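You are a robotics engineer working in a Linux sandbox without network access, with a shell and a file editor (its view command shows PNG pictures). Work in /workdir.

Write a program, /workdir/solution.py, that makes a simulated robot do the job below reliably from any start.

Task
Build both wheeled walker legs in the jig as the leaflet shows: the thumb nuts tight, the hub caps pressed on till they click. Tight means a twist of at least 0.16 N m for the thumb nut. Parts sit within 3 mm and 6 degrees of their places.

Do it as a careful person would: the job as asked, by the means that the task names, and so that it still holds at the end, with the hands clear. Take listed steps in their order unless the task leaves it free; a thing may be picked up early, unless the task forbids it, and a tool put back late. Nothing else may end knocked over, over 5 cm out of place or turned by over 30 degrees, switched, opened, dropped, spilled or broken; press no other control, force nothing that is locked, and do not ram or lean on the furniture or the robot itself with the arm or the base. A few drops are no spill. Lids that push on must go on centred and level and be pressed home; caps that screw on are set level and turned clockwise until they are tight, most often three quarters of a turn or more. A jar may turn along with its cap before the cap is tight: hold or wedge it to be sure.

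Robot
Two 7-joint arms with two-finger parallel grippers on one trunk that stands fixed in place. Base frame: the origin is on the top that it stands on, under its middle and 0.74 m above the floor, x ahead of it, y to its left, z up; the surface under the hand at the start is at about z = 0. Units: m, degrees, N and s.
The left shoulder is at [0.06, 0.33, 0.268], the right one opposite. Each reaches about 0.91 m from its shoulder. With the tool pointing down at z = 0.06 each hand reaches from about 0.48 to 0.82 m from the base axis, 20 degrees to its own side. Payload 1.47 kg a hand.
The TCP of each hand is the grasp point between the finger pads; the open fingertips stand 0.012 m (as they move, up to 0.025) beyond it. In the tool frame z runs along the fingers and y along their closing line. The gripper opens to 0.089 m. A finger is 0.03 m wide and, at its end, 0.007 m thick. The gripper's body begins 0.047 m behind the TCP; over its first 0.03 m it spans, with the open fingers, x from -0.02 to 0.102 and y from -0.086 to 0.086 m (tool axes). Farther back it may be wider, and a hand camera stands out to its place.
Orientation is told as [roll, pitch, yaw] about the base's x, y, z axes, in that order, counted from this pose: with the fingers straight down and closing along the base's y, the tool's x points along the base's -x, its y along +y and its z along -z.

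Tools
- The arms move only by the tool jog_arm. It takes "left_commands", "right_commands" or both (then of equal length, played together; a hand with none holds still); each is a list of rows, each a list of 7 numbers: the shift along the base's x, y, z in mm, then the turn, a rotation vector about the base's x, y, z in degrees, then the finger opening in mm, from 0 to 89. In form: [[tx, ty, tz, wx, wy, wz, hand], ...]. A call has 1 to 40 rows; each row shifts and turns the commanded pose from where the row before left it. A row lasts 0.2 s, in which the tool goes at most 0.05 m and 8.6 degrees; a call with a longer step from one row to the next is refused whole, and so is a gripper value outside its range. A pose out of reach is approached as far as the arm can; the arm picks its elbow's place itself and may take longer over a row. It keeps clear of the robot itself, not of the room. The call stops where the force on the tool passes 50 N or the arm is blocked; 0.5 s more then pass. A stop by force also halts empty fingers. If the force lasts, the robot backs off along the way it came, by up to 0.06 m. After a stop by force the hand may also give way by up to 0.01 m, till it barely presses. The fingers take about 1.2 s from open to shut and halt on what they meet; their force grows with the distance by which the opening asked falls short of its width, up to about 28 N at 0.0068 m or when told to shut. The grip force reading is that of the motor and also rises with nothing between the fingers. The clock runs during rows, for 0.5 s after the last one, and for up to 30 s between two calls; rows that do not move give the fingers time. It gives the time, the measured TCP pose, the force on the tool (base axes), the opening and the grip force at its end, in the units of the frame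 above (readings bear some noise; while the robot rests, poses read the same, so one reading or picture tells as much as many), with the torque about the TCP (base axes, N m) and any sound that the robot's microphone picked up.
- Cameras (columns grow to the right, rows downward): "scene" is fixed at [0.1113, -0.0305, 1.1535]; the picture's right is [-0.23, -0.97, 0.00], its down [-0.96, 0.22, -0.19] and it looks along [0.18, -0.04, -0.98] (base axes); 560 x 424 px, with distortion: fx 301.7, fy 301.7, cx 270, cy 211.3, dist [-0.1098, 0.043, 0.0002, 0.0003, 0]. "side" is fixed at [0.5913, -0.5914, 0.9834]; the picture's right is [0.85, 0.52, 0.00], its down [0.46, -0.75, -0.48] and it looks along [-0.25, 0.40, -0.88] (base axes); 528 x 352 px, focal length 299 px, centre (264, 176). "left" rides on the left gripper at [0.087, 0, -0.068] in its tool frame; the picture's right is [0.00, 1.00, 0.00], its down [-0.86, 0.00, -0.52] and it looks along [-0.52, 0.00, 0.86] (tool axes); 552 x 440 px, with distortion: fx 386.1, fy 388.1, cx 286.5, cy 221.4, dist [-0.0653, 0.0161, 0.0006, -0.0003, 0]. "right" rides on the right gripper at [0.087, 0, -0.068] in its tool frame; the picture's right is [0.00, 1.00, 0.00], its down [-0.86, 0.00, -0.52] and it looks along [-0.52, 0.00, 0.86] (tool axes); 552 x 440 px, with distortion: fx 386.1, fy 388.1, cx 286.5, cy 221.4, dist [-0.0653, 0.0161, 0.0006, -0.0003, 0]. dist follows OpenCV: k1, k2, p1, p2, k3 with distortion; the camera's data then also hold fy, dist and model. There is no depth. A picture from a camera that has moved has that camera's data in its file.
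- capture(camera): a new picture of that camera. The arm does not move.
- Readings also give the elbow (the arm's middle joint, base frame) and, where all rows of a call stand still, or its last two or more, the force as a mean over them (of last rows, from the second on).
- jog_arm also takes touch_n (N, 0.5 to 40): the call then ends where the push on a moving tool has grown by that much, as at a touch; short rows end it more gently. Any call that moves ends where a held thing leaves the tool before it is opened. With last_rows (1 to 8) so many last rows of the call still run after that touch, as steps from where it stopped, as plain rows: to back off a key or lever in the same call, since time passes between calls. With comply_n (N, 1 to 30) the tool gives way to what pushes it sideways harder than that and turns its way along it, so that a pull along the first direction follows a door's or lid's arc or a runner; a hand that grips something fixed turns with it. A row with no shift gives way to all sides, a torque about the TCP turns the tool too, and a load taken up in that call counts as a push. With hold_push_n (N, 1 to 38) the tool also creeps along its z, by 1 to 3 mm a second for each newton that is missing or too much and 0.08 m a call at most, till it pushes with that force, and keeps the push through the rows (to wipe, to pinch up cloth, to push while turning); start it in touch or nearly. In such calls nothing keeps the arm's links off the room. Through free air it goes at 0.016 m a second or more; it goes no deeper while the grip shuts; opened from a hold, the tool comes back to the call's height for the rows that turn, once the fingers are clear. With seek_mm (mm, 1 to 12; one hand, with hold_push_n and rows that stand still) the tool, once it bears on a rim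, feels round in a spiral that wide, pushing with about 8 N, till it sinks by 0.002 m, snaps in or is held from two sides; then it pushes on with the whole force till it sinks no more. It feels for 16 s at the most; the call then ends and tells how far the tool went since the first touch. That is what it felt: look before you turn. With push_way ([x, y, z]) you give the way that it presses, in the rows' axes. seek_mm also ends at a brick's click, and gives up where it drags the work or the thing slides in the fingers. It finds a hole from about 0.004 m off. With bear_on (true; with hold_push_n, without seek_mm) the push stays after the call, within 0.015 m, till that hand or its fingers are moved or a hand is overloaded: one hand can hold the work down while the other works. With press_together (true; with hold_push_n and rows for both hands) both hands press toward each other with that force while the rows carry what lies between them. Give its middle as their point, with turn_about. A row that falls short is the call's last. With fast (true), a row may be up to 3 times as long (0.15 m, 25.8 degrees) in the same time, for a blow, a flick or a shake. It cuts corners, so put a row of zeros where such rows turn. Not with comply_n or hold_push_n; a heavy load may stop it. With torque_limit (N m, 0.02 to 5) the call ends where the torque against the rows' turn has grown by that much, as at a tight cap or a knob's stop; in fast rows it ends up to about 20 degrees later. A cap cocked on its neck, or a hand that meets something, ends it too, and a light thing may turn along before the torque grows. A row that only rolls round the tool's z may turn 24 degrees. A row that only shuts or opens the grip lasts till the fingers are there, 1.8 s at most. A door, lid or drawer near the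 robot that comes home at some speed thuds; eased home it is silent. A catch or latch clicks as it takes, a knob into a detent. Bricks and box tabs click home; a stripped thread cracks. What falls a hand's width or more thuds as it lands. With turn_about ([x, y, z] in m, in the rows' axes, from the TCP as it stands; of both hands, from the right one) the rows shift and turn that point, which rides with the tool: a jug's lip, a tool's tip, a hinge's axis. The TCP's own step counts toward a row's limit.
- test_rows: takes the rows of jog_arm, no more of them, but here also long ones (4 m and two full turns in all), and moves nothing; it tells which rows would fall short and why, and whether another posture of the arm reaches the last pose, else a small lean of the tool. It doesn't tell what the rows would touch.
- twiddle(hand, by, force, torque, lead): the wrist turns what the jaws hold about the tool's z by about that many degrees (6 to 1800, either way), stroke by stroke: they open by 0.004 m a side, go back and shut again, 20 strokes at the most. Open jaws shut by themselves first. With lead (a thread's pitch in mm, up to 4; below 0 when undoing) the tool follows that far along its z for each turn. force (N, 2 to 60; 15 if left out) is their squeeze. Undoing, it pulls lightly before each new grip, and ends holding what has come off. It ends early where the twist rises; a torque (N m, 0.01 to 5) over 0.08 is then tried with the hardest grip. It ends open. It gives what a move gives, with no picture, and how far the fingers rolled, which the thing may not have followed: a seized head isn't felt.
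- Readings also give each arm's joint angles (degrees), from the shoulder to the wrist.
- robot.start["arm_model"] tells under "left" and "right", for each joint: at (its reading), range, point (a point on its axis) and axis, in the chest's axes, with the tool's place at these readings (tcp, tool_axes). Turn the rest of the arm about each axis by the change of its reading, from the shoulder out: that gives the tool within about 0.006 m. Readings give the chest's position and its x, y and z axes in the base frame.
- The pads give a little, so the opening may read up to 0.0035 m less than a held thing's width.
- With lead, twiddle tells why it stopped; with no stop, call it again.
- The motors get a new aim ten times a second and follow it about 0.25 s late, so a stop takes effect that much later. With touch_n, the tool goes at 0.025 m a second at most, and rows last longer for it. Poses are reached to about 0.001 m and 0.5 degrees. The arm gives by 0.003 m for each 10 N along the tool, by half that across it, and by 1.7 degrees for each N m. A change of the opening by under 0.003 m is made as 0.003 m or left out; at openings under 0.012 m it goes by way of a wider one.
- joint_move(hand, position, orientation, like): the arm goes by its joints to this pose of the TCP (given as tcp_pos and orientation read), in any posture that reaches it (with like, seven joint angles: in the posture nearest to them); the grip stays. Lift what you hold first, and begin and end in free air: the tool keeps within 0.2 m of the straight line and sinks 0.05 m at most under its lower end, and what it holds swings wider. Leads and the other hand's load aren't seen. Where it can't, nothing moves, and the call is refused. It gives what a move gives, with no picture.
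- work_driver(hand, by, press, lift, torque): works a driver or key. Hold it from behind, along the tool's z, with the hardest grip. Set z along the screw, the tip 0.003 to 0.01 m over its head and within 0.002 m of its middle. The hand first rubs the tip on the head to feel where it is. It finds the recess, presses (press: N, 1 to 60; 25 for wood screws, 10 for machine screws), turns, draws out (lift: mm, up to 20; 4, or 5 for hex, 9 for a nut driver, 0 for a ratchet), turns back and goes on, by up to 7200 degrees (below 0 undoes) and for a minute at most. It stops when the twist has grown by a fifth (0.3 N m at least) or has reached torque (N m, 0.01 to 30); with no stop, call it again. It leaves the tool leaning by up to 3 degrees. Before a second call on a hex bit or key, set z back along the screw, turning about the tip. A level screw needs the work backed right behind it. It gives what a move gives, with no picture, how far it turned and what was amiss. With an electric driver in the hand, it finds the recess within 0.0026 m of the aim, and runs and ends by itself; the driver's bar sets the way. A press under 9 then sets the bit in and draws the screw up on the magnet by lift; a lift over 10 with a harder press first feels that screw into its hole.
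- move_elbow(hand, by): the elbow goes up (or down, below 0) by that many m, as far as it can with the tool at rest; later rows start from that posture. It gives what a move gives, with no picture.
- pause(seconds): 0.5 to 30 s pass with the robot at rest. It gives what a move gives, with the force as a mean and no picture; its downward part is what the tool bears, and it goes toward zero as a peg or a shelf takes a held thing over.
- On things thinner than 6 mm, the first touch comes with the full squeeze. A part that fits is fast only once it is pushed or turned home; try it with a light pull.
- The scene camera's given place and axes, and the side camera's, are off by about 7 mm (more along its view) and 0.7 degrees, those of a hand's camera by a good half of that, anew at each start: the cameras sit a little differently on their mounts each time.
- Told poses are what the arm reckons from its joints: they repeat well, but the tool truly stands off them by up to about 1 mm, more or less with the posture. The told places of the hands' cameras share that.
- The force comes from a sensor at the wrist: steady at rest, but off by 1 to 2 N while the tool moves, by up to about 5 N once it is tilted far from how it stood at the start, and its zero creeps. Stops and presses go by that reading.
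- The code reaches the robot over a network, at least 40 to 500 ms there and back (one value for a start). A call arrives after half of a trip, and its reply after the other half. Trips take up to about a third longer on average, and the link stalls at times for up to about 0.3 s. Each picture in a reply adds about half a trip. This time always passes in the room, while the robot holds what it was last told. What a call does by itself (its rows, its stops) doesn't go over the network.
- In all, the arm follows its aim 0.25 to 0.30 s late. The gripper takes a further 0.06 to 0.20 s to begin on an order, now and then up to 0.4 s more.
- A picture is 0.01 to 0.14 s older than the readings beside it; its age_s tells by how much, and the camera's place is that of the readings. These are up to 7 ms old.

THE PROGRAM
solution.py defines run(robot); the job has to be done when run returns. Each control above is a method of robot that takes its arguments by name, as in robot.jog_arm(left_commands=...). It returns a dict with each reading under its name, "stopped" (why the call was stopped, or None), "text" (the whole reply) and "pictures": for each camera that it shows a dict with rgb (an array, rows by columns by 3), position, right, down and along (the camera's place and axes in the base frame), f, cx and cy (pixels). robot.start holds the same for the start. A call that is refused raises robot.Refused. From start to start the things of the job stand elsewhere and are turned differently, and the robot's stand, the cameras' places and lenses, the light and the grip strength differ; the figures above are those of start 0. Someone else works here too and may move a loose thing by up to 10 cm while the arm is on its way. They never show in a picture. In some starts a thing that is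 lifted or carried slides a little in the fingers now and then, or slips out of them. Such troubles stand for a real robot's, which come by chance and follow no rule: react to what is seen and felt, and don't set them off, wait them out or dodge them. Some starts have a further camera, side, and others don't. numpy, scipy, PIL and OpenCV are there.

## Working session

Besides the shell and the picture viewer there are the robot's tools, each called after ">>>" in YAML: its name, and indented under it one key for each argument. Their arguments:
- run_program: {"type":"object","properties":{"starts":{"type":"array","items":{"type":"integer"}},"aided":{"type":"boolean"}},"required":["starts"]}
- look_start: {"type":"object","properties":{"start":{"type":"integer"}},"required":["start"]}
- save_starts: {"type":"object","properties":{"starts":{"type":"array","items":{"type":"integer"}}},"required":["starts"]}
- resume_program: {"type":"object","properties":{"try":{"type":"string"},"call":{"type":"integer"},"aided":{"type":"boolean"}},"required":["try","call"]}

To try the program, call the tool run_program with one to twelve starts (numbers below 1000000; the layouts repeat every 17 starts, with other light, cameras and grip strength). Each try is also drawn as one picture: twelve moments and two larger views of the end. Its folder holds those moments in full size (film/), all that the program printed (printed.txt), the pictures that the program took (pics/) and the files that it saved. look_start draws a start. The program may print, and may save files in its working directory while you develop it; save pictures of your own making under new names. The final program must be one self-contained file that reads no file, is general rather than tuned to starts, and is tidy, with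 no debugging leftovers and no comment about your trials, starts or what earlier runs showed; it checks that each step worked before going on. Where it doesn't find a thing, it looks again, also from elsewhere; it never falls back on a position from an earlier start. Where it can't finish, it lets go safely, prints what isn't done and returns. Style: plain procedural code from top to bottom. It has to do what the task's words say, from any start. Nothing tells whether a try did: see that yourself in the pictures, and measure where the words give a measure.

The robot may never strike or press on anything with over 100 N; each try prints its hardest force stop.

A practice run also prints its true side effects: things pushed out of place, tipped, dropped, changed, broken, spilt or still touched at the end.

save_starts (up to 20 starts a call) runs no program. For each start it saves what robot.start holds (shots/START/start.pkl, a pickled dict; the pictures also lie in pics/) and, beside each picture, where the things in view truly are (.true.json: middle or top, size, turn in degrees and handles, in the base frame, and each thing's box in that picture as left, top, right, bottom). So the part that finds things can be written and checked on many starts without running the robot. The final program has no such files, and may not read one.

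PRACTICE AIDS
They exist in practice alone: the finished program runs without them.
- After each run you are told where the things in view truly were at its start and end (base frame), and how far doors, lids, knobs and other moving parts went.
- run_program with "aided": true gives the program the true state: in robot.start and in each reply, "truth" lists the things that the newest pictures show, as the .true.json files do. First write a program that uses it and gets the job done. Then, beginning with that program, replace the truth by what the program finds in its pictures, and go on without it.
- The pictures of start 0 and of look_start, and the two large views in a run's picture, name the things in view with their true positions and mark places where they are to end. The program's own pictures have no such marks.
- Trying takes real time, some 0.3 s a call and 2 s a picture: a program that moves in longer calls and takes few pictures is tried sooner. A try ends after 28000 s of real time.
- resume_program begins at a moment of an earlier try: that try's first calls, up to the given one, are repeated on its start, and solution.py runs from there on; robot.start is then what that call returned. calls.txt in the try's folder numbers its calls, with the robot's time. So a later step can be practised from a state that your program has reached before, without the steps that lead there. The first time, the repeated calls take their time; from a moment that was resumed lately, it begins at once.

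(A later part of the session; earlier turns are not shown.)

>>> run_program:
  starts: [102,103,104,105,107,108,109,111,112,113,115,116]
  aided: true

```text
start 102: the program ran to its end; ended at 406 s after 228 calls; force stops 0; side effects: none; picture: runs/013_start102/film.png
truly, at the start (base frame, m): walker leg middle [0.386, -0.331, 0.045], turned -98.0 degrees; spacer middle [0.441, 0.179, 0.026], turned -95.0 degrees; ball bearing middle [0.446, 0.237, 0.024], turned -95.0 degrees; walker wheel middle [0.127, 0.144, 0.018], turned 109.0 degrees; ball bearing middle [0.45, 0.295, 0.024], turned -95.0 degrees; walker leg middle [0.31, -0.399, 0.045], turned -90.0 degrees; spacer middle [0.585, -0.465, 0.026], turned -120.0 degrees; ball bearing middle [0.556, -0.515, 0.024], turned -120.0 degrees; walker wheel middle [0.412, 0.06, 0.018], turned -83.0 degrees; ball bearing middle [0.527, -0.565, 0.024], turned -120.0 degrees; thumb nut middle [0.348, 0.183, 0.006], turned 147.0 degrees; hub cap middle [0.539, 0.198, 0.013], turned 164.0 degrees; thumb nut middle [0.268, -0.575, 0.006], turned 3.0 degrees; hub cap middle [0.276, -0.489, 0.013], turned -62.0 degrees; walker leaflet middle [0.679, -0.16, 0.133], turned -90.0 degrees; right parts board middle [0.556, -0.515, 0.013], turned -120.0 degrees
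truly, at the end (base frame, m): walker leg middle [0.39, -0.088, 0.057], turned -90.0 degrees; spacer middle [0.275, -0.088, 0.046], turned -155.0 degrees; ball bearing middle [0.446, 0.237, 0.024], turned -95.0 degrees; walker wheel middle [0.127, 0.144, 0.018], turned 109.0 degrees; ball bearing middle [0.45, 0.295, 0.024], turned -95.0 degrees; walker leg middle [0.39, -0.232, 0.057], turned -90.0 degrees; spacer middle [0.585, -0.465, 0.026], turned -120.0 degrees; ball bearing middle [0.556, -0.515, 0.024], turned -120.0 degrees; walker wheel middle [0.412, 0.06, 0.018], turned -83.0 degrees; ball bearing middle [0.527, -0.565, 0.024], turned -120.0 degrees; thumb nut middle [0.348, 0.183, 0.006], turned 147.0 degrees; hub cap middle [0.539, 0.198, 0.013], turned 164.0 degrees; thumb nut middle [0.268, -0.575, 0.006], turned 3.0 degrees; hub cap middle [0.276, -0.489, 0.013], turned -62.0 degrees; left parts board middle [0.446, 0.237, 0.013], turned -95.0 degrees; walker leaflet middle [0.679, -0.16, 0.133], turned -90.0 degrees
== 0 ('leg', 0.012, 0.072)
[125 t236 r485] leg right high [386.04, -330.99, -0.0] 352.36 low [0.25, 0.14, -0.0] m1.00 s0.80 both [0.07, 0.15, -0.52] m1.00 true [0.386, -0.331] z[0.0, 0.09] tilt 0 yaw -98.0
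[130 t243 r502] gripped 0.0247 21.4 at [9.4, 0.0, 29.97] seen [0.36, -0.2, -0.15] 0.89
[135 t251 r523]    held [0.18, -0.17, -0.16] 0.95 [-0.   -0.21 -0.  ]
[138 t259 r542] leg down [0.25, -0.3, -0.05] [ 0.1 -0.2 -1.7] [0.03, 0.01, 0.0]
[143 t265 r554] leg in place? [0.27, -0.08, -0.0] -0.14 m0.97 s0.80 true [0.39, -0.088] z[0.012, 0.102] tilt 0 yaw -90.0
[143 t265 r554] CHECKPOINT 1
[143 t265 r554] ===== 1 ('leg', 0.012, -0.072)
[149 t273 r569] leg right high [309.73, -399.11, -0.0] 0.17 low [0.15, 0.13, -0.0] m1.00 s0.80 both [-0.01, 0.12, -0.43] m1.00 true [0.31, -0.399] z[0.0, 0.09] tilt 0 yaw -90.0
[154 t281 r587] gripped 0.0247 21.7 at [10.13, 0.0, 29.63] seen [0.64, -0.12, -0.15] 0.98
[160 t291 r610]    held [0.29, -0.14, -0.18] 0.95 [-0.    0.12  0.  ]
[163 t299 r625] leg down [0.52, 0.61, -0.26] [ 0.  -0.2 -0.2] [-0.01, -0.23, -0.01]
[168 t306 r635] leg in place? [0.29, 0.2, -0.0] 0.11 m1.00 s0.80 true [0.39, -0.232] z[0.012, 0.102] tilt 0 yaw -90.0
[168 t306 r635] CHECKPOINT 2
[168 t306 r635] ===== 2 ('spacer', 0.04, 0.072)
[176 t320 r661] spacer right high [440.4, 179.07, 20.0] 0.0 low [-0.1, -0.08, 0.0] m0.89 s1.00 both [0.18, 0.15, 0.4] m0.93 true [0.441, 0.179] z[0.02, 0.032] tilt 0 yaw -95.0
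[181 t327 r672] gripped 0.0156 23.6 at [-0.59, -0.0, 28.6] seen [0.28, -0.07, -0.0] 0.81
[189 t338 r698]    held [-0.01, 0.06, 0.0] 0.46
[195 t357 r751] put aside spacer [239.49, 49.84, 0.0] foot [239.86, 50.54, 0.3]
[204 t370 r781] spacer right high [239.1, 49.92, -0.0] -0.0 low [0.34, 0.09, 0.0] m0.78 s1.00 both [0.26, 0.08, 0.0] m0.83 true [0.24, 0.05] z[0.0, 0.012] tilt 0 yaw -95.0
[209 t376 r793] gripped 0.016 22.1 at [-0.05, 0.0, 29.2] seen [0.3, -0.0, -0.0] 0.54
[217 t387 r819]    held [0.01, -0.04, 0.0] 0.38
[217 t387 r819] axle [-0.02, 0.22, 0.16] m0.93 s1.00 [274.71, -88.21, 11.84]
[220 t390 r828]    approach [-0.81, 0.31, 0.2] [-0.1 -0.1  0. ]
[221 t394 r840] entered [-0.36, 0.26, 90.9] [ 0.  -0.2  0. ]
[223 t401 r858] let go [-0.11, 0.01, -0.1] [ 0.  -0.1  0.3]
[228 t406 r870] spacer in place? [-0.62, 0.27, 0.0] -0.0 m0.68 s1.00 true [0.275, -0.088] z[0.04, 0.052] tilt 0 yaw -155.0
[228 t406 r870] CHECKPOINT 3
[228 t406 r870] ===== 3 ('spacer', 0.04, -0.072)
[228 t406 r872] STUCK no spacer is within reach
wall end 23:32:07 cpu 54.867297206

start 103: the program ran to its end; ended at 575 s after 316 calls; force stops 0; side effects: none; picture: runs/013_start103/film.png
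truly, at the start (base frame, m): walker leg middle [0.397, -0.22, 0.045], turned -88.0 degrees; ball bearing middle [0.444, 0.362, 0.024], turned -90.0 degrees; walker wheel middle [0.206, 0.231, 0.018], turned -154.0 degrees; ball bearing middle [0.444, 0.42, 0.024], turned -90.0 degrees; walker leg middle [0.423, -0.298, 0.045], turned -87.0 degrees; spacer middle [0.435, -0.371, 0.026], turned -94.0 degrees; ball bearing middle [0.431, -0.429, 0.024], turned -94.0 degrees; walker wheel middle [0.398, 0.141, 0.018], turned -117.0 degrees; ball bearing middle [0.426, -0.487, 0.024], turned -94.0 degrees; thumb nut middle [0.217, 0.089, 0.006], turned 112.0 degrees; hub cap middle [0.677, 0.298, 0.013], turned 150.0 degrees; thumb nut middle [0.271, -0.474, 0.006], turned -174.0 degrees; hub cap middle [0.548, -0.374, 0.013], turned -5.0 degrees; walker leaflet middle [0.679, -0.06, 0.133], turned -90.0 degrees; right parts board middle [0.431, -0.429, 0.013], turned -94.0 degrees
truly, at the end (base frame, m): walker leg middle [0.39, 0.012, 0.057], turned -90.0 degrees; ball bearing middle [0.444, 0.362, 0.024], turned -90.0 degrees; walker wheel middle [0.206, 0.231, 0.018], turned -154.0 degrees; ball bearing middle [0.444, 0.42, 0.024], turned -90.0 degrees; walker leg middle [0.39, -0.132, 0.057], turned -90.0 degrees; ball bearing middle [0.431, -0.429, 0.024], turned -94.0 degrees; walker wheel middle [0.398, 0.141, 0.018], turned -117.0 degrees; ball bearing middle [0.426, -0.487, 0.024], turned -94.0 degrees; thumb nut middle [0.217, 0.089, 0.006], turned 112.0 degrees; hub cap middle [0.677, 0.298, 0.013], turned 150.0 degrees; thumb nut middle [0.271, -0.474, 0.006], turned -174.0 degrees; hub cap middle [0.548, -0.374, 0.013], turned -5.0 degrees; right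 parts board middle [0.431, -0.429, 0.013], turned -94.0 degrees; left parts board middle [0.444, 0.362, 0.013], turned -90.0 degrees; walker leaflet middle [0.679, -0.06, 0.133], turned -90.0 degrees
HECKPOINT 2
[191 t379 r815] ===== 2 ('spacer', 0.04, 0.072)
[197 t388 r836] spacer right high [434.71, -371.62, 20.0] 0.0 low [0.57, -0.04, 0.0] m0.90 s1.00 both [0.59, 0.01, 0.3] m0.84 true [0.435, -0.371] z[0.02, 0.032] tilt 0 yaw -94.0
[202 t395 r854] gripped 0.016 19.9 at [-0.55, 0.0, 27.5] seen [0.45, 0.01, -0.0] 0.69
[210 t408 r890]    held [-0.26, -0.07, 0.0] 0.61
[210 t408 r890] axle [0.15, 0.23, -0.03] m0.74 s1.00 [274.75, 12.4, 12.03]
[213 t413 r901]    approach [0.08, 0.2, 0.7] [-0.2 -0.1  0. ]
[214 t417 r913] entered [0.18, 0.2, 90.5] [0.9 0.2 0. ]
[216 t423 r932] let go [0.28, 0.4, 0.2] [0.5 0.  0.5]
[221 t429 r946] spacer in place? [0.29, 0.21, 0.0] -0.0 m0.85 s1.00 true [0.275, 0.013] z[0.04, 0.052] tilt 0 yaw 67.0
[221 t429 r946] CHECKPOINT 3
[221 t429 r946] ===== 3 ('spacer', 0.04, -0.072)
[227 t440 r970] spacer right high [431.79, -427.85, 20.0] 0.0 low [0.26, 0.81, 0.0] m0.31 s1.00 both [0.18, 0.68, -0.15] m0.38 None
[235 t452 r993] spacer right high [432.69, -428.48, 20.0] 0.0 low [-0.44, 1.66, 0.0] m0.31 s1.00 both [-0.05, 1.5, 0.3] m0.37 None
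[243 t464 r1017] spacer right high [432.23, -428.6, 20.0] 0.0 low [1.01, 1.29, -0.0] m0.31 s1.00 both [0.45, 0.96, -0.58] m0.36 None
[251 t476 r1037] spacer right high [432.35, -428.7, 20.0] 0.0 low [0.73, 0.94, 0.0] m0.33 s1.00 both [0.31, 0.71, -0.51] m0.40 None
[259 t488 r1061] spacer right high [432.34, -428.72, 20.0] -0.0 low [0.7, 1.02, 0.0] m0.31 s1.00 both [0.19, 0.9, -0.63] m0.41 None
[267 t500 r1082] spacer right high [432.39, -428.58, 20.0] -0.0 low [1.41, 1.78, 0.0] m0.28 s1.00 both [0.44, 0.97, -0.39] m0.37 None
[275 t512 r1104] spacer right high [432.35, -428.6, 20.0] -0.0 low [0.88, 1.09, -0.0] m0.32 s1.00 both [0.18, 0.74, -0.84] m0.37 None
[283 t524 r1129] spacer right high [432.34, -429.07, 20.0] 0.0 low [1.21, 1.27, -0.0] m0.36 s1.00 both [0.45, 1.06, -0.88] m0.36 None
[291 t536 r1149] spacer right high [432.42, -428.97, 20.0] -0.0 low [1.08, 1.06, -0.0] m0.35 s1.00 both [0.36, 0.76, -0.79] m0.36 None
[299 t548 r1172] spacer right high [432.21, -428.94, 20.0] 0.0 low [1.2, 0.89, -0.0] m0.35 s1.00 both [0.42, 0.66, -0.91] m0.35 None
[307 t560 r1197] spacer right high [432.08, -428.74, 20.0] 0.0 low [1.13, 0.77, 0.0] m0.36 s1.00 both [0.53, 0.76, -0.77] m0.37 None
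[315 t572 r1222] spacer right high [432.4, -429.13, 20.0] 0.0 low [1.67, 1.39, 0.0] m0.28 s1.00 both [0.28, 0.68, -0.84] m0.39 None
[316 t574 r1226] STUCK a spacer could not be fitted
wall end 23:38:04 cpu 69.399914202

start 104: the program ran to its end; ended at 1089 s after 667 calls; force stops 1, the hardest at 54 N; side effects: none; picture: runs/013_start104/film.png
truly, at the start (base frame, m): walker leg middle [0.274, -0.268, 0.045], turned -85.0 degrees; spacer middle [0.394, 0.224, 0.026], turned -75.0 degrees; ball bearing middle [0.379, 0.28, 0.024], turned -75.0 degrees; walker wheel middle [0.611, 0.251, 0.018], turned -85.0 degrees; ball bearing middle [0.364, 0.336, 0.024], turned -75.0 degrees; walker leg middle [0.349, -0.337, 0.045], turned -87.0 degrees; spacer middle [0.37, -0.442, 0.026], turned -110.0 degrees; ball bearing middle [0.35, -0.496, 0.024], turned -110.0 degrees; walker wheel middle [0.458, 0.085, 0.018], turned 74.0 degrees; ball bearing middle [0.33, -0.551, 0.024], turned -110.0 degrees; thumb nut middle [0.344, 0.062, 0.006], turned 25.0 degrees; hub cap middle [0.135, 0.044, 0.013], turned -81.0 degrees; thumb nut middle [0.226, -0.443, 0.006], turned 61.0 degrees; hub cap middle [0.539, -0.56, 0.013], turned -159.0 degrees; right parts board middle [0.35, -0.496, 0.013], turned -110.0 degrees; walker leaflet middle [0.672, -0.191, 0.133], turned -89.0 degrees
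truly, at the end (base frame, m): walker leg middle [0.389, -0.183, 0.057], turned -90.0 degrees; ball bearing middle [0.276, -0.038, 0.055], turned -126.0 degrees; walker wheel middle [0.275, -0.182, 0.071], turned -145.0 degrees; ball bearing middle [0.276, -0.038, 0.086], turned -154.0 degrees; walker leg middle [0.391, -0.038, 0.057], turned -90.0 degrees; ball bearing middle [0.275, -0.183, 0.055], turned -47.0 degrees; walker wheel middle [0.276, -0.037, 0.071], turned 54.0 degrees; ball bearing middle [0.275, -0.183, 0.086], turned -95.0 degrees; thumb nut middle [0.276, -0.038, 0.097], turned -57.0 degrees; hub cap middle [0.275, -0.182, 0.096], turned -98.0 degrees; thumb nut middle [0.274, -0.183, 0.097], turned 135.0 degrees; hub cap middle [0.276, -0.037, 0.096], turned -82.0 degrees; right parts board middle [0.35, -0.496, 0.013], turned -110.0 degrees; left parts board middle [0.379, 0.28, 0.013], turned -75.0 degrees; walker leaflet middle [0.672, -0.191, 0.133], turned -89.0 degrees
    jog_arm stopped: stopped in row 9 (right hand): the held thing left the tool; the commanded pose is now the {}
[596 t987 r2913] pressed -0.4 False
[600 t990 r2919] cap in place? [1.69, 1.63, 0.0] 0.0 m1.00 s1.00 true [0.276, -0.037] z[0.083, 0.109] tilt 0 yaw -82.0
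[600 t990 r2919] CHECKPOINT 13
[600 t990 r2919] ===== 13 ('cap', 0.083, -0.072)
[609 t1001 r2934] cap right high [198.67, 99.97, -0.0] 0.0 low [-0.02, -0.15, -0.0] m0.83 s1.00 both [0.44, -0.11, -0.84] m0.92 true [0.198, 0.099] z[0.0, 0.026] tilt 0 yaw -81.0
[614 t1008 r2947] gripped 0.0449 21.9 at [-0.7, -0.0, 32.23] seen [-0.07, 0.07, -0.0] 0.67
[619 t1015 r2968]    held [-1.38, -0.02, 0.0] 0.52
[626 t1035 r3010] put aside cap [360.37, 100.58, 0.0] foot [360.48, 101.01, -2.63]
[635 t1045 r3031] cap right high [360.1, 100.83, -0.0] 0.0 low [-0.14, -0.1, -0.0] m0.84 s1.00 both [0.29, -0.09, -0.67] m0.93 true [0.36, 0.1] z[0.0, 0.026] tilt 0 yaw -80.0
[640 t1052 r3043] gripped 0.0449 24.7 at [0.06, 0.0, 32.07] seen [-0.4, 0.06, -0.0] 0.7
[645 t1060 r3064]    held [-0.02, -0.01, 0.0] 0.56
[645 t1060 r3064] axle [-0.28, 0.65, -2.82] m0.89 s1.00 [275.6, -181.43, 14.82]
[648 t1064 r3074]    approach [-0.47, -0.32, -0.37] [0.  0.  0.2]
[649 t1067 r3084] entered [0.43, -0.12, 91.43] [ 0.2 -0.1  0.1]
[650 t1070 r3096] let go [0.63, 0.28, 3.43] [ 0.6 -0.6  0.5]
[655 t1076 r3119]    press [0.0, 0.63, 2.0] [0. 0. 0.] [0.  0.1 0.2] 0.0127
[656 t1077 r3129]    press [0.7, 0.23, 1.8] [-0.8  0.6  3.8] [-0.2  0.2  0.2] 0.0127
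[657 t1078 r3138]    press [0.8, 0.43, 1.6] [-0.9 -0.3  7.2] [-0.1  0.3  0.2] 0.0127
[658 t1079 r3146]    press [1.0, 0.73, 1.4] [-1.1 -0.2 12.6] [ 0.   0.  -0.3] 0.0127
[659 t1080 r3155]     SOUND ['heard: snap']
[659 t1080 r3155]     jog_arm stopped:  {'heard': 'snap'}
[659 t1080 r3155]    press [0.6, 0.73, 0.0] [-1.8  0.1 17.3] [-0.2  0.1 -0.3] 0.0127
[660 t1081 r3163]    press [1.0, 1.13, -0.1] [-4.4 -2.  25.4] [-0.1  0.   0.1] 0.0137
[661 t1083 r3173]    press [1.1, 0.83, -0.2] [-5.7 -1.5 33. ] [-0.3  0.1  0.2] 0.0137
[662 t1085 r3187]    press [0.8, 0.63, -2.9] [-4.3 -2.  36.1] [-0.3  0.3  0.2] 0.0304
[663 t1086 r3197]     jog_arm stopped: stopped in row 3 (right hand): the force on the tool passed its limit at 54 N (the reading {}
[663 t1086 r3197] pressed -2.9 False
[667 t1089 r3209] cap in place? [0.63, -0.79, 0.0] 0.0 m1.00 s1.00 true [0.275, -0.182] z[0.083, 0.109] tilt 0 yaw -98.0
[667 t1089 r3209] CHECKPOINT 14
[667 t1089 r3209] ALL DONE
wall end 00:10:45 cpu 62.227609532

start 105: the program ran to its end; ended at 539 s after 281 calls; force stops 0; side effects: none; picture: runs/013_start105/film.png
truly, at the start (base frame, m): walker leg middle [0.327, -0.177, 0.045], turned -90.0 degrees; spacer middle [0.432, 0.364, 0.026], turned -82.0 degrees; ball bearing middle [0.423, 0.421, 0.024], turned -82.0 degrees; walker wheel middle [0.251, 0.447, 0.018], turned 19.0 degrees; ball bearing middle [0.415, 0.479, 0.024], turned -82.0 degrees; walker leg middle [0.297, -0.373, 0.045], turned 172.0 degrees; spacer middle [0.412, -0.259, 0.026], turned -92.0 degrees; ball bearing middle [0.41, -0.317, 0.024], turned -92.0 degrees; walker wheel middle [0.405, 0.188, 0.018], turned -66.0 degrees; ball bearing middle [0.408, -0.375, 0.024], turned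 -92.0 degrees; thumb nut middle [0.542, 0.294, 0.006], turned 91.0 degrees; hub cap middle [0.593, 0.369, 0.013], turned 17.0 degrees; thumb nut middle [0.6, -0.315, 0.006], turned -30.0 degrees; hub cap middle [0.195, -0.359, 0.013], turned -148.0 degrees; walker leaflet middle [0.608, 0.002, 0.133], turned -88.0 degrees; right parts board middle [0.41, -0.317, 0.013], turned -92.0 degrees
truly, at the end (base frame, m): walker leg middle [0.339, 0.062, 0.057], turned -90.0 degrees; spacer middle [0.224, 0.062, 0.046], turned -102.0 degrees; ball bearing middle [0.423, 0.421, 0.024], turned -82.0 degrees; walker wheel middle [0.251, 0.447, 0.018], turned 19.0 degrees; ball bearing middle [0.415, 0.479, 0.024], turned -82.0 degrees; walker leg middle [0.339, -0.082, 0.057], turned -90.0 degrees; spacer middle [0.369, 0.112, 0.008], turned 76.0 degrees; walker wheel middle [0.405, 0.188, 0.018], turned -66.0 degrees; thumb nut middle [0.542, 0.294, 0.006], turned 91.0 degrees; hub cap middle [0.593, 0.369, 0.013], turned 17.0 degrees; thumb nut middle [0.6, -0.315, 0.006], turned -30.0 degrees; hub cap middle [0.195, -0.359, 0.013], turned -148.0 degrees; walker leaflet middle [0.608, 0.002, 0.133], turned -88.0 degrees; left parts board middle [0.423, 0.421, 0.013], turned -82.0 degrees; right parts board middle [0.41, -0.317, 0.013], turned -92.0 degrees
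.79 [ 0.  -0.1 -0. ]
[122 t251 r505] leg down [0.95, 0.05, -0.17] [-1.2  1.   3.8] [0.04, 0.21, -0.04]
[127 t258 r516] leg in place? [0.38, 0.47, -0.0] 0.38 m1.00 s0.99 true [0.34, 0.062] z[0.012, 0.102] tilt 0 yaw -90.0
[127 t258 r516] CHECKPOINT 1
[127 t258 r516] ===== 1 ('leg', 0.012, -0.072)
[133 t267 r535] leg right high [296.94, -372.9, -0.0] 261.66 low [-0.46, -0.62, -0.0] m1.00 s0.80 both [-0.39, -0.38, -0.64] m0.80 true [0.297, -0.373] z[0.0, 0.09] tilt 0 yaw 172.0
[138 t276 r554] gripped 0.0248 27.3 at [9.74, -0.0, 29.85] seen [0.37, 0.21, -0.24] 0.95
[144 t288 r579]    held [0.16, 1.12, 0.36] 0.95 [ 0.    0.06 -0.  ]
[147 t297 r594] leg down [-0.3, -0.66, 1.27] [ 0.2  0.2 -1.3] [-0.05, -0.16, -0.02]
[152 t303 r605] leg in place? [-0.54, 0.13, -0.0] 0.16 m0.98 s0.80 true [0.339, -0.082] z[0.012, 0.102] tilt 0 yaw -90.0
[152 t303 r605] CHECKPOINT 2
[152 t303 r605] ===== 2 ('spacer', 0.04, 0.072)
[158 t314 r622] spacer right high [411.59, -258.96, 20.0] -0.0 low [-0.03, -0.19, 0.0] m0.87 s1.00 both [0.39, 0.3, 0.9] m0.92 true [0.412, -0.259] z[0.02, 0.032] tilt 0 yaw -92.0
[163 t321 r640] gripped 0.0151 17.1 at [-0.31, 0.0, 28.3] seen [-0.04, 0.06, -0.0] 0.72
[169 t333 r673]     SOUND ['heard: thud']
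[169 t333 r673]     jog_arm stopped: stopped in row 3 (right hand): the held thing left the tool; the commanded pose is now the {'heard': 'thud'}
[169 t333 r673] DROPPED [225.5, 61.3, 152.4]
[195 t381 r763] spacer left high [432.25, 364.57, 20.0] -0.0 low [-0.0, -0.13, 0.0] m0.86 s1.00 both [0.31, -0.0, 0.48] m0.94 true [0.432, 0.364] z[0.02, 0.032] tilt 0 yaw -82.0
[200 t389 r781] gripped 0.0155 27.9 at [-0.46, -0.0, 28.92] seen [0.12, 0.05, -0.0] 0.49
[209 t404 r824]    held [0.02, -0.1, 0.0] 0.49
[209 t404 r824] axle [-0.53, -0.52, 0.5] m0.87 s1.00 [224.95, 62.09, 11.5]
[212 t409 r836]    approach [0.25, 0.11, 0.08] [ 0.1 -0.   0.2]
[213 t413 r847] entered [0.25, -0.04, 91.98] [-0.1 -0.6  0. ]
[215 t420 r866] let go [0.35, -0.29, 0.18] [-0.1 -0.4  0.4]
[220 t426 r882] spacer in place? [-0.21, -0.34, 0.0] -0.0 m0.68 s1.00 true [0.224, 0.062] z[0.04, 0.052] tilt 0 yaw -102.0
[220 t426 r882] CHECKPOINT 3
[220 t426 r882] ===== 3 ('spacer', 0.04, -0.072)
[263 t509 r1040] REFUSED left [ -37. -104.  -15.  149.  -20.  134.  102.]
[264 t509 r1040] REFUSED left [ -37. -104.  -15.  149.  -20.  134.  102.]
[265 t509 r1041] REFUSED left [ -37. -104.  -15.  149.  -20.  134.  102.]
[281 t538 r1095] STUCK a spacer cannot be found
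wall end 23:36:10 cpu 61.905600845

start 107: the program ran to its end; ended at 845 s after 418 calls; force stops 0; side effects: none; picture: runs/013_start107/film.png
truly, at the start (base frame, m): walker leg middle [0.495, -0.435, 0.045], turned -162.0 degrees; spacer middle [0.54, 0.346, 0.026], turned -54.0 degrees; ball bearing middle [0.506, 0.393, 0.024], turned -54.0 degrees; walker wheel middle [0.227, 0.452, 0.018], turned 116.0 degrees; ball bearing middle [0.472, 0.44, 0.024], turned -54.0 degrees; walker leg middle [0.241, -0.18, 0.045], turned -122.0 degrees; spacer middle [0.314, -0.368, 0.026], turned -90.0 degrees; ball bearing middle [0.313, -0.426, 0.024], turned -90.0 degrees; walker wheel middle [0.057, 0.174, 0.018], turned -169.0 degrees; ball bearing middle [0.313, -0.484, 0.024], turned -90.0 degrees; thumb nut middle [0.171, -0.032, 0.006], turned 163.0 degrees; hub cap middle [0.372, 0.176, 0.013], turned 149.0 degrees; thumb nut middle [0.236, -0.3, 0.006], turned 151.0 degrees; hub cap middle [0.214, -0.376, 0.013], turned -78.0 degrees; walker leaflet middle [0.615, -0.01, 0.133], turned -92.0 degrees; right parts board middle [0.313, -0.426, 0.013], turned -90.0 degrees
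truly, at the end (base frame, m): walker leg middle [0.43, -0.281, 0.045], turned -130.0 degrees; spacer middle [0.54, 0.346, 0.026], turned -54.0 degrees; ball bearing middle [0.506, 0.393, 0.024], turned -54.0 degrees; walker wheel middle [0.227, 0.452, 0.018], turned 116.0 degrees; ball bearing middle [0.472, 0.44, 0.024], turned -54.0 degrees; walker leg middle [0.341, 0.061, 0.057], turned -90.0 degrees; spacer middle [0.314, -0.368, 0.026], turned -90.0 degrees; ball bearing middle [0.313, -0.426, 0.024], turned -90.0 degrees; walker wheel middle [0.057, 0.174, 0.018], turned -169.0 degrees; ball bearing middle [0.313, -0.484, 0.024], turned -90.0 degrees; thumb nut middle [0.171, -0.032, 0.006], turned 163.0 degrees; hub cap middle [0.372, 0.176, 0.013], turned 149.0 degrees; thumb nut middle [0.236, -0.3, 0.006], turned 151.0 degrees; hub cap middle [0.214, -0.376, 0.013], turned -78.0 degrees; right parts board middle [0.313, -0.426, 0.013], turned -90.0 degrees; left parts board middle [0.506, 0.393, 0.013], turned -54.0 degrees
-0.17] m1.00 true [0.4, -0.28] z[0.0, 0.09] tilt 0 yaw -130.0
[280 t557 r1221] gripped 0.0248 27.2 at [10.17, -0.0, 30.52] seen [-0.27, 1.04, -0.14] 0.47
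[285 t567 r1246]    held [-0.14, 1.03, -0.24] 0.49 [-0.   -0.11 -0.  ]
[291 t587 r1301] put aside leg [429.86, -340.65, 0.0] foot [430.18, -340.53, -0.24]
[300 t600 r1327] leg right high [429.55, -340.58, -0.0] 279.01 low [-0.03, 0.04, -0.0] m1.00 s0.80 both [-0.03, 0.07, -0.1] m1.00 true [0.43, -0.341] z[0.0, 0.09] tilt 0 yaw -170.0
[305 t608 r1344] gripped 0.0248 27.4 at [9.77, -0.0, 30.36] seen [0.11, 0.98, 0.06] 0.5
[310 t616 r1364]    held [0.07, 0.96, 0.07] 0.47 [ 0.   -0.19  0.  ]
[316 t636 r1417] put aside leg [429.86, -280.65, 0.0] foot [430.06, -280.41, -0.08]
[325 t649 r1443] leg right high [430.0, -280.47, -0.0] 319.13 low [0.38, -0.28, -0.0] m1.00 s0.80 both [0.25, -0.15, -0.43] m0.95 true [0.43, -0.281] z[0.0, 0.09] tilt 0 yaw -130.0
[330 t657 r1460] gripped 0.0248 27.1 at [9.8, -0.0, 29.61] seen [-0.21, 0.95, -0.07] 0.51
[335 t666 r1479]    held [-0.05, 0.96, -0.15] 0.5 [ 0.   -0.19  0.  ]
[341 t688 r1535] put aside leg [429.86, -310.65, 0.0] foot [430.03, -310.91, -0.31]
[350 t701 r1560] leg right high [429.79, -310.81, -0.0] 298.89 low [-0.07, -0.16, -0.0] m1.00 s0.80 both [-0.08, -0.1, -0.14] m1.00 true [0.43, -0.311] z[0.0, 0.09] tilt 0 yaw -150.0
[355 t709 r1578] gripped 0.0248 27.7 at [10.14, 0.0, 29.75] seen [-0.11, 0.94, 0.22] 0.49
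[360 t717 r1600]    held [-0.07, 0.93, 0.18] 0.5 [ 0.    0.23 -0.  ]
[366 t738 r1656] put aside leg [369.86, -250.65, 0.0] foot [370.15, -250.27, 0.1]
[375 t751 r1685] leg right high [369.96, -250.67, -0.0] 339.09 low [0.23, 0.07, -0.0] m1.00 s0.80 both [0.15, 0.1, -0.22] m1.00 true [0.37, -0.25] z[0.0, 0.09] tilt 0 yaw -110.0
[380 t759 r1704] gripped 0.0248 27.3 at [9.92, 0.0, 30.0] seen [-0.31, 0.91, 0.22] 0.5
[385 t767 r1727]    held [-0.19, 0.98, 0.2] 0.45 [ 0.   -0.23  0.  ]
[391 t789 r1784] put aside leg [369.86, -250.65, 0.0] foot [370.4, -249.97, -0.0]
[400 t803 r1811] leg right high [369.98, -250.1, -0.0] 339.12 low [0.01, 0.01, -0.0] m0.99 s0.80 both [-0.04, 0.04, -0.19] m1.00 true [0.37, -0.25] z[0.0, 0.09] tilt 0 yaw -110.0
[405 t811 r1827] gripped 0.0248 27.8 at [10.95, 0.0, 29.6] seen [-0.43, 0.93, 0.09] 0.49
[410 t819 r1849]    held [-0.25, 0.96, 0.02] 0.49 [ 0.   -0.44  0.  ]
[416 t841 r1899] put aside leg [429.86, -280.65, 0.0] foot [430.2, -280.63, 0.0]
[418 t845 r1904] STUCK a leg could not be fitted
wall end 23:49:21 cpu 100.493947831

start 108: the program ran to its end; ended at 261 s after 165 calls; force stops 0; side effects: walker leg1 is still touched; picture: runs/013_start108/film.png
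truly, at the start (base frame, m): walker leg middle [0.287, -0.295, 0.045], turned 80.0 degrees; spacer middle [0.408, 0.226, 0.026], turned -68.0 degrees; ball bearing middle [0.387, 0.28, 0.024], turned -68.0 degrees; walker wheel middle [0.133, 0.173, 0.018], turned 42.0 degrees; ball bearing middle [0.365, 0.334, 0.024], turned -68.0 degrees; walker leg middle [0.115, -0.435, 0.045], turned 100.0 degrees; spacer middle [0.329, -0.433, 0.026], turned -67.0 degrees; ball bearing middle [0.352, -0.487, 0.024], turned -67.0 degrees; walker wheel middle [0.38, 0.085, 0.018], turned 24.0 degrees; ball bearing middle [0.375, -0.54, 0.024], turned -67.0 degrees; thumb nut middle [0.246, 0.038, 0.006], turned 9.0 degrees; hub cap middle [0.564, 0.218, 0.013], turned 49.0 degrees; thumb nut middle [0.26, -0.54, 0.006], turned -60.0 degrees; hub cap middle [0.489, -0.593, 0.013], turned -38.0 degrees; walker leaflet middle [0.629, -0.115, 0.133], turned -91.0 degrees; right parts board middle [0.352, -0.487, 0.013], turned -67.0 degrees
truly, at the end (base frame, m): walker leg middle [0.34, -0.038, 0.057], turned -90.0 degrees; spacer middle [0.408, 0.226, 0.026], turned -68.0 degrees; ball bearing middle [0.387, 0.28, 0.024], turned -68.0 degrees; walker wheel middle [0.133, 0.173, 0.018], turned 42.0 degrees; ball bearing middle [0.365, 0.334, 0.024], turned -68.0 degrees; walker leg middle [0.378, -0.523, 0.304], turned 117.0 degrees; ball bearing middle [0.352, -0.487, 0.024], turned -67.0 degrees; walker wheel middle [0.38, 0.085, 0.018], turned 24.0 degrees; ball bearing middle [0.375, -0.54, 0.024], turned -67.0 degrees; thumb nut middle [0.246, 0.038, 0.006], turned 9.0 degrees; hub cap middle [0.564, 0.218, 0.013], turned 49.0 degrees; thumb nut middle [0.26, -0.54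, 0.006], turned -60.0 degrees; hub cap middle [0.489, -0.593, 0.013], turned -38.0 degrees; right parts board middle [0.352, -0.487, 0.013], turned -67.0 degrees
r438] REFUSED right [ 37. -44. -20. 156.  45.  17.  28.]
[127 t215 r438] REFUSED right [ 37. -44. -20. 156.  45.  17.  28.]
[128 t215 r439] REFUSED right [ 37. -44. -20. 156.  45.  17.  28.]
[129 t215 r441] REFUSED right [  7. -47.   8. 155.  66.  19.   9.]
[130 t215 r442] REFUSED right [  7. -47.   8. 155.  66.  19.   9.]
[131 t215 r442] REFUSED right [  7. -47.   8. 155.  66.  19.   9.]
[132 t215 r453] REFUSED right [  5. -31.  -7. 147.  53.  13.  32.]
[133 t215 r454] REFUSED right [  5. -31.  -7. 147.  53.  13.  32.]
[134 t215 r455] REFUSED right [  5. -31.  -7. 147.  53.  13.  32.]
[135 t215 r466] REFUSED right [-14. -47.  13. 153.  69.  20.  81.]
[136 t215 r467] REFUSED right [-14. -47.  13. 153.  69.  20.  81.]
[137 t215 r467] REFUSED right [-14. -47.  13. 153.  69.  20.  81.]
[139 t230 r484] REFUSED right [ 43. -24. -15. 138.  52.  15.  19.]
[141 t232 r489] REFUSED right [ 48. -15. -19. 128.  54.  17.  19.]
[143 t235 r496] REFUSED right [ 42. -21. -17. 134.  53.  16. -33.]
[144 t235 r508] REFUSED right [ 22. -49. -20. 155.  44.  22.  72.]
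[145 t235 r509] REFUSED right [ 19. -50. -20. 157.  44.  21.  82.]
[146 t235 r511] REFUSED right [ 19. -51. -18. 158.  45.  22.  75.]
[147 t235 r522] REFUSED right [ 51. -57. -44. 146.  23.  29. -54.]
[148 t235 r522] REFUSED right [ 51. -57. -44. 146.  23.  29. -54.]
[149 t235 r523] REFUSED right [ 51. -57. -44. 146.  23.  29. -54.]
[150 t235 r533] REFUSED right [ 29. -24.   7. 140.  52.  13.  21.]
[151 t235 r534] REFUSED right [ 29. -24.   7. 140.  52.  13.  21.]
[152 t235 r534] REFUSED right [ 29. -24.   7. 140.  52.  13.  21.]
[153 t235 r545] REFUSED right [-15. -42. -16. 156.  48.  16. -64.]
[154 t235 r546] REFUSED right [-15. -42. -16. 156.  48.  16. -64.]
[155 t235 r546] REFUSED right [-15. -42. -16. 156.  48.  16. -64.]
[156 t235 r557] REFUSED right [  0. -49. -33. 154.  34.  21.  -5.]
[157 t235 r558] REFUSED right [  0. -49. -33. 154.  34.  21.  -5.]
[158 t235 r558] REFUSED right [  0. -49. -33. 154.  34.  21.  -5.]
[160 t258 r573] REFUSED right [ 24. -21.   3. 135.  61.   3.   2.]
[161 t258 r574] REFUSED right [ 24. -21.   3. 135.  61.   3.   2.]
[162 t258 r574] REFUSED right [ 24. -21.   3. 135.  61.   3.   2.]
[163 t258 r581] REFUSED right [ -2. -23. -16. 128.  34.  23. -59.]
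[164 t258 r583] REFUSED right [ 22. -32. -31. 146.  85. -16. -82.]
[165 t258 r584] REFUSED right [  7. -24. -15. 138.  52.  15. -50.]
[165 t258 r584] STUCK there is no free place to set a leg down
wall end 23:27:01 cpu 63.982911267

start 109: the program ran to its end; ended at 1176 s after 698 calls; force stops 1, the hardest at 50 N; side effects: none; picture: runs/013_start109/film.png
truly, at the start (base frame, m): walker leg middle [0.217, -0.04, 0.045], turned -4.0 degrees; spacer middle [0.435, 0.276, 0.026], turned -99.0 degrees; ball bearing middle [0.443, 0.333, 0.024], turned -99.0 degrees; walker wheel middle [0.095, 0.17, 0.018], turned -16.0 degrees; ball bearing middle [0.452, 0.39, 0.024], turned -99.0 degrees; walker leg middle [0.261, -0.255, 0.045], turned -84.0 degrees; spacer middle [0.56, -0.305, 0.026], turned -111.0 degrees; ball bearing middle [0.539, -0.359, 0.024], turned -111.0 degrees; walker wheel middle [0.426, 0.145, 0.018], turned -30.0 degrees; ball bearing middle [0.518, -0.413, 0.024], turned -111.0 degrees; thumb nut middle [0.338, 0.312, 0.006], turned -157.0 degrees; hub cap middle [0.536, 0.276, 0.013], turned 71.0 degrees; thumb nut middle [0.486, -0.194, 0.006], turned -132.0 degrees; hub cap middle [0.354, -0.492, 0.013], turned -24.0 degrees; walker leaflet middle [0.664, -0.015, 0.133], turned -93.0 degrees; right parts board middle [0.539, -0.359, 0.013], turned -111.0 degrees
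truly, at the end (base frame, m): walker leg middle [0.391, -0.132, 0.057], turned -90.0 degrees; ball bearing middle [0.276, 0.011, 0.055], turned -146.0 degrees; walker wheel middle [0.277, -0.131, 0.071], turned -77.0 degrees; ball bearing middle [0.276, 0.011, 0.086], turned -159.0 degrees; walker leg middle [0.391, 0.011, 0.057], turned -90.0 degrees; ball bearing middle [0.276, -0.131, 0.086], turned 12.0 degrees; walker wheel middle [0.276, 0.011, 0.071], turned -60.0 degrees; ball bearing middle [0.276, -0.131, 0.055], turned -83.0 degrees; thumb nut middle [0.276, 0.011, 0.097], turned 73.0 degrees; hub cap middle [0.276, 0.011, 0.096], turned 11.0 degrees; thumb nut middle [0.276, -0.131, 0.097], turned -36.0 degrees; hub cap middle [0.277, -0.131, 0.096], turned 59.0 degrees; left parts board middle [0.443, 0.333, 0.013], turned -99.0 degrees; walker leaflet middle [0.664, -0.015, 0.133], turned -93.0 degrees; right parts board middle [0.539, -0.359, 0.013], turned -111.0 degrees
] 0.012
[644 t1100 r2947] pressed -0.6 False
[645 t1101 r2952]     jog_arm stopped: stopped in row 1 (left hand): the held thing left the tool; the commanded pose is now the  {}
[648 t1104 r2958] cap in place? [0.56, -1.43, 0.0] -0.0 m0.86 s1.00 true [0.276, 0.011] z[0.083, 0.109] tilt 0 yaw 11.0
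[648 t1104 r2958] CHECKPOINT 13
[648 t1104 r2958] ===== 13 ('cap', 0.083, -0.072)
[654 t1112 r2973] cap right high [354.8, -492.36, -0.0] -0.0 low [0.0, 0.0, 0.0] m0.00 s1.00 both [-0.3, -0.54, -1.62] m0.47 true [0.346, -0.545] z[0.0, 0.026] tilt 0 yaw -21.0
[659 t1118 r2984] moved {'kind': 'cap', 'p': array([ 0.3461, -0.5458, -0.    ]), 'yaw': -2.632644423025501e-13, 'built': False, 'seen': np.float64(1.0), 'match': 0.9770114942528736}
[665 t1124 r2996] cap right high [346.21, -545.42, -0.0] 0.0 low [-0.12, -0.25, -0.0] m0.86 s1.00 both [-0.26, -0.45, -0.5] m0.93 true [0.346, -0.545] z[0.0, 0.026] tilt 0 yaw -21.0
[670 t1132 r3013] gripped 0.0452 21.9 at [-0.11, 0.0, 30.9] seen [0.06, 0.19, 0.0] 1.0
[676 t1144 r3045]    held [-0.06, 0.03, -0.0] 1.0
[676 t1144 r3045] axle [0.1, 1.45, -3.04] m0.91 s1.00 [275.59, -131.04, 15.04]
[679 t1148 r3058]    approach [0.16, -0.01, 0.9] [ 0.01 -0.14 -0.  ]
[680 t1152 r3070] entered [-0.01, 0.28, 91.3] [-0.7 -0.5 -1.3]
[681 t1154 r3082] let go [0.46, 0.39, 4.0] [-0.5 -0.7 -0.6]
[686 t1161 r3108]    press [0.11, 0.54, 1.4] [0. 0. 0.] [-0.1 -0.1  0. ] 0.0133
[687 t1162 r3118]    press [0.51, 0.14, 1.3] [-1.9  1.8  3.2] [ 0.2  0.1 -0.1] 0.0127
[688 t1163 r3128]    press [0.61, 0.64, 1.0] [-1.1  0.   7.1] [-0.   0.1  0.5] 0.0133
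[689 t1164 r3137]     SOUND ['heard: snap']
[689 t1164 r3137]     jog_arm stopped:  {'heard': 'snap'}
[689 t1164 r3137]    press [0.21, 0.74, -0.2] [-2.  -1.1 11.7] [-0.2  0.3 -0. ] 0.0133
[690 t1166 r3145]    press [0.61, 0.94, -0.3] [-3.6 -0.8 17.6] [-0.   0.1 -0. ] 0.0133
[691 t1167 r3153]    press [0.51, 1.04, -0.5] [-3.2 -1.6 24.8] [-0.2  0.3 -0. ] 0.0135
[692 t1168 r3162]    press [0.71, 1.04, -0.7] [-4.4 -2.2 32.6] [-0.1 -0.   0. ] 0.014
[693 t1170 r3178]    press [0.31, 0.34, -1.6] [-6.6 -5.8 43.2] [-0.2  0.2  0.2] 0.0151
[694 t1172 r3198] pressed -1.6 False
[695 t1173 r3203]     jog_arm stopped: stopped in row 1 (right hand): the held thing left the tool; the commanded pose is now the {}
[698 t1176 r3210] cap in place? [1.37, -0.09, 0.0] 0.0 m0.99 s1.00 true [0.277, -0.131] z[0.083, 0.109] tilt 0 yaw 59.0
[698 t1176 r3210] CHECKPOINT 14
[698 t1176 r3210] ALL DONE
wall end 00:11:29 cpu 82.42680341

start 111: the program ran to its end; ended at 1633 s after 804 calls; force stops 0; side effects: none; picture: runs/013_start111/film.png
truly, at the start (base frame, m): walker leg middle [0.305, -0.166, 0.045], turned -96.0 degrees; spacer middle [0.391, 0.331, 0.026], turned -98.0 degrees; walker wheel middle [0.211, 0.404, 0.018], turned -16.0 degrees; walker leg middle [0.31, -0.255, 0.045], turned -86.0 degrees; spacer middle [0.354, -0.337, 0.026], turned -73.0 degrees; ball bearing middle [0.371, -0.392, 0.024], turned -73.0 degrees; walker wheel middle [0.42, 0.205, 0.018], turned -90.0 degrees; ball bearing middle [0.388, -0.448, 0.024], turned -73.0 degrees; thumb nut middle [0.218, 0.145, 0.006], turned -40.0 degrees; hub cap middle [0.524, 0.415, 0.013], turned -148.0 degrees; thumb nut middle [0.259, -0.327, 0.006], turned 38.0 degrees; hub cap middle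 [0.503, -0.246, 0.013], turned 164.0 degrees; right parts board middle [0.371, -0.392, 0.013], turned -73.0 degrees; walker leaflet middle [0.626, 0.031, 0.133], turned -92.0 degrees
truly, at the end (base frame, m): walker leg middle [0.34, 0.061, 0.057], turned -90.0 degrees; walker wheel middle [0.225, -0.082, 0.071], turned -56.0 degrees; ball bearing middle [0.225, -0.082, 0.086], turned -124.0 degrees; walker leg middle [0.34, -0.082, 0.057], turned -90.0 degrees; ball bearing middle [0.225, -0.082, 0.055], turned -47.0 degrees; walker wheel middle [0.226, 0.061, 0.071], turned -120.0 degrees; ball bearing middle [0.226, 0.062, 0.086], turned 15.0 degrees; thumb nut middle [0.225, 0.062, 0.097], turned -36.0 degrees; hub cap middle [0.226, 0.061, 0.096], turned 136.0 degrees; thumb nut middle [0.225, -0.082, 0.097], turned -3.0 degrees; hub cap middle [0.225, -0.082, 0.096], turned -146.0 degrees; left parts board middle [0.399, 0.388, 0.013], turned -98.0 degrees; right parts board middle [0.371, -0.392, 0.013], turned -73.0 degrees; walker leaflet middle [0.626, 0.031, 0.133], turned -92.0 degrees
heard': 'snap'}
[757 t1544 r4118]    press [0.42, -0.51, 0.2] [-0.8  1.8 17.3] [ 0.5  0.2 -0. ] 0.0131
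[758 t1545 r4132]    press [0.92, -1.31, 0.1] [-2.9  4.4 25.5] [-0.   0.2  0. ] 0.014
[759 t1547 r4147]    press [1.02, -1.51, -0.1] [-1.9  4.8 32.5] [ 0.1  0.2 -0. ] 0.014
[760 t1549 r4167]    press [-0.38, -1.11, -0.7] [-4.3  4.9 42.7] [ 0.3 -0.   0.1] 0.0115
[761 t1552 r4192] pressed -0.7 False
[762 t1553 r4201]     jog_arm stopped: stopped in row 1 (left hand): the held thing left the tool; the commanded pose is now the  {}
[765 t1556 r4209] cap in place? [1.22, -2.02, 0.0] 0.0 m0.87 s1.00 true [0.226, 0.061] z[0.083, 0.109] tilt 0 yaw 136.0
[765 t1556 r4209] CHECKPOINT 13
[765 t1556 r4209] ===== 13 ('cap', 0.083, -0.072)
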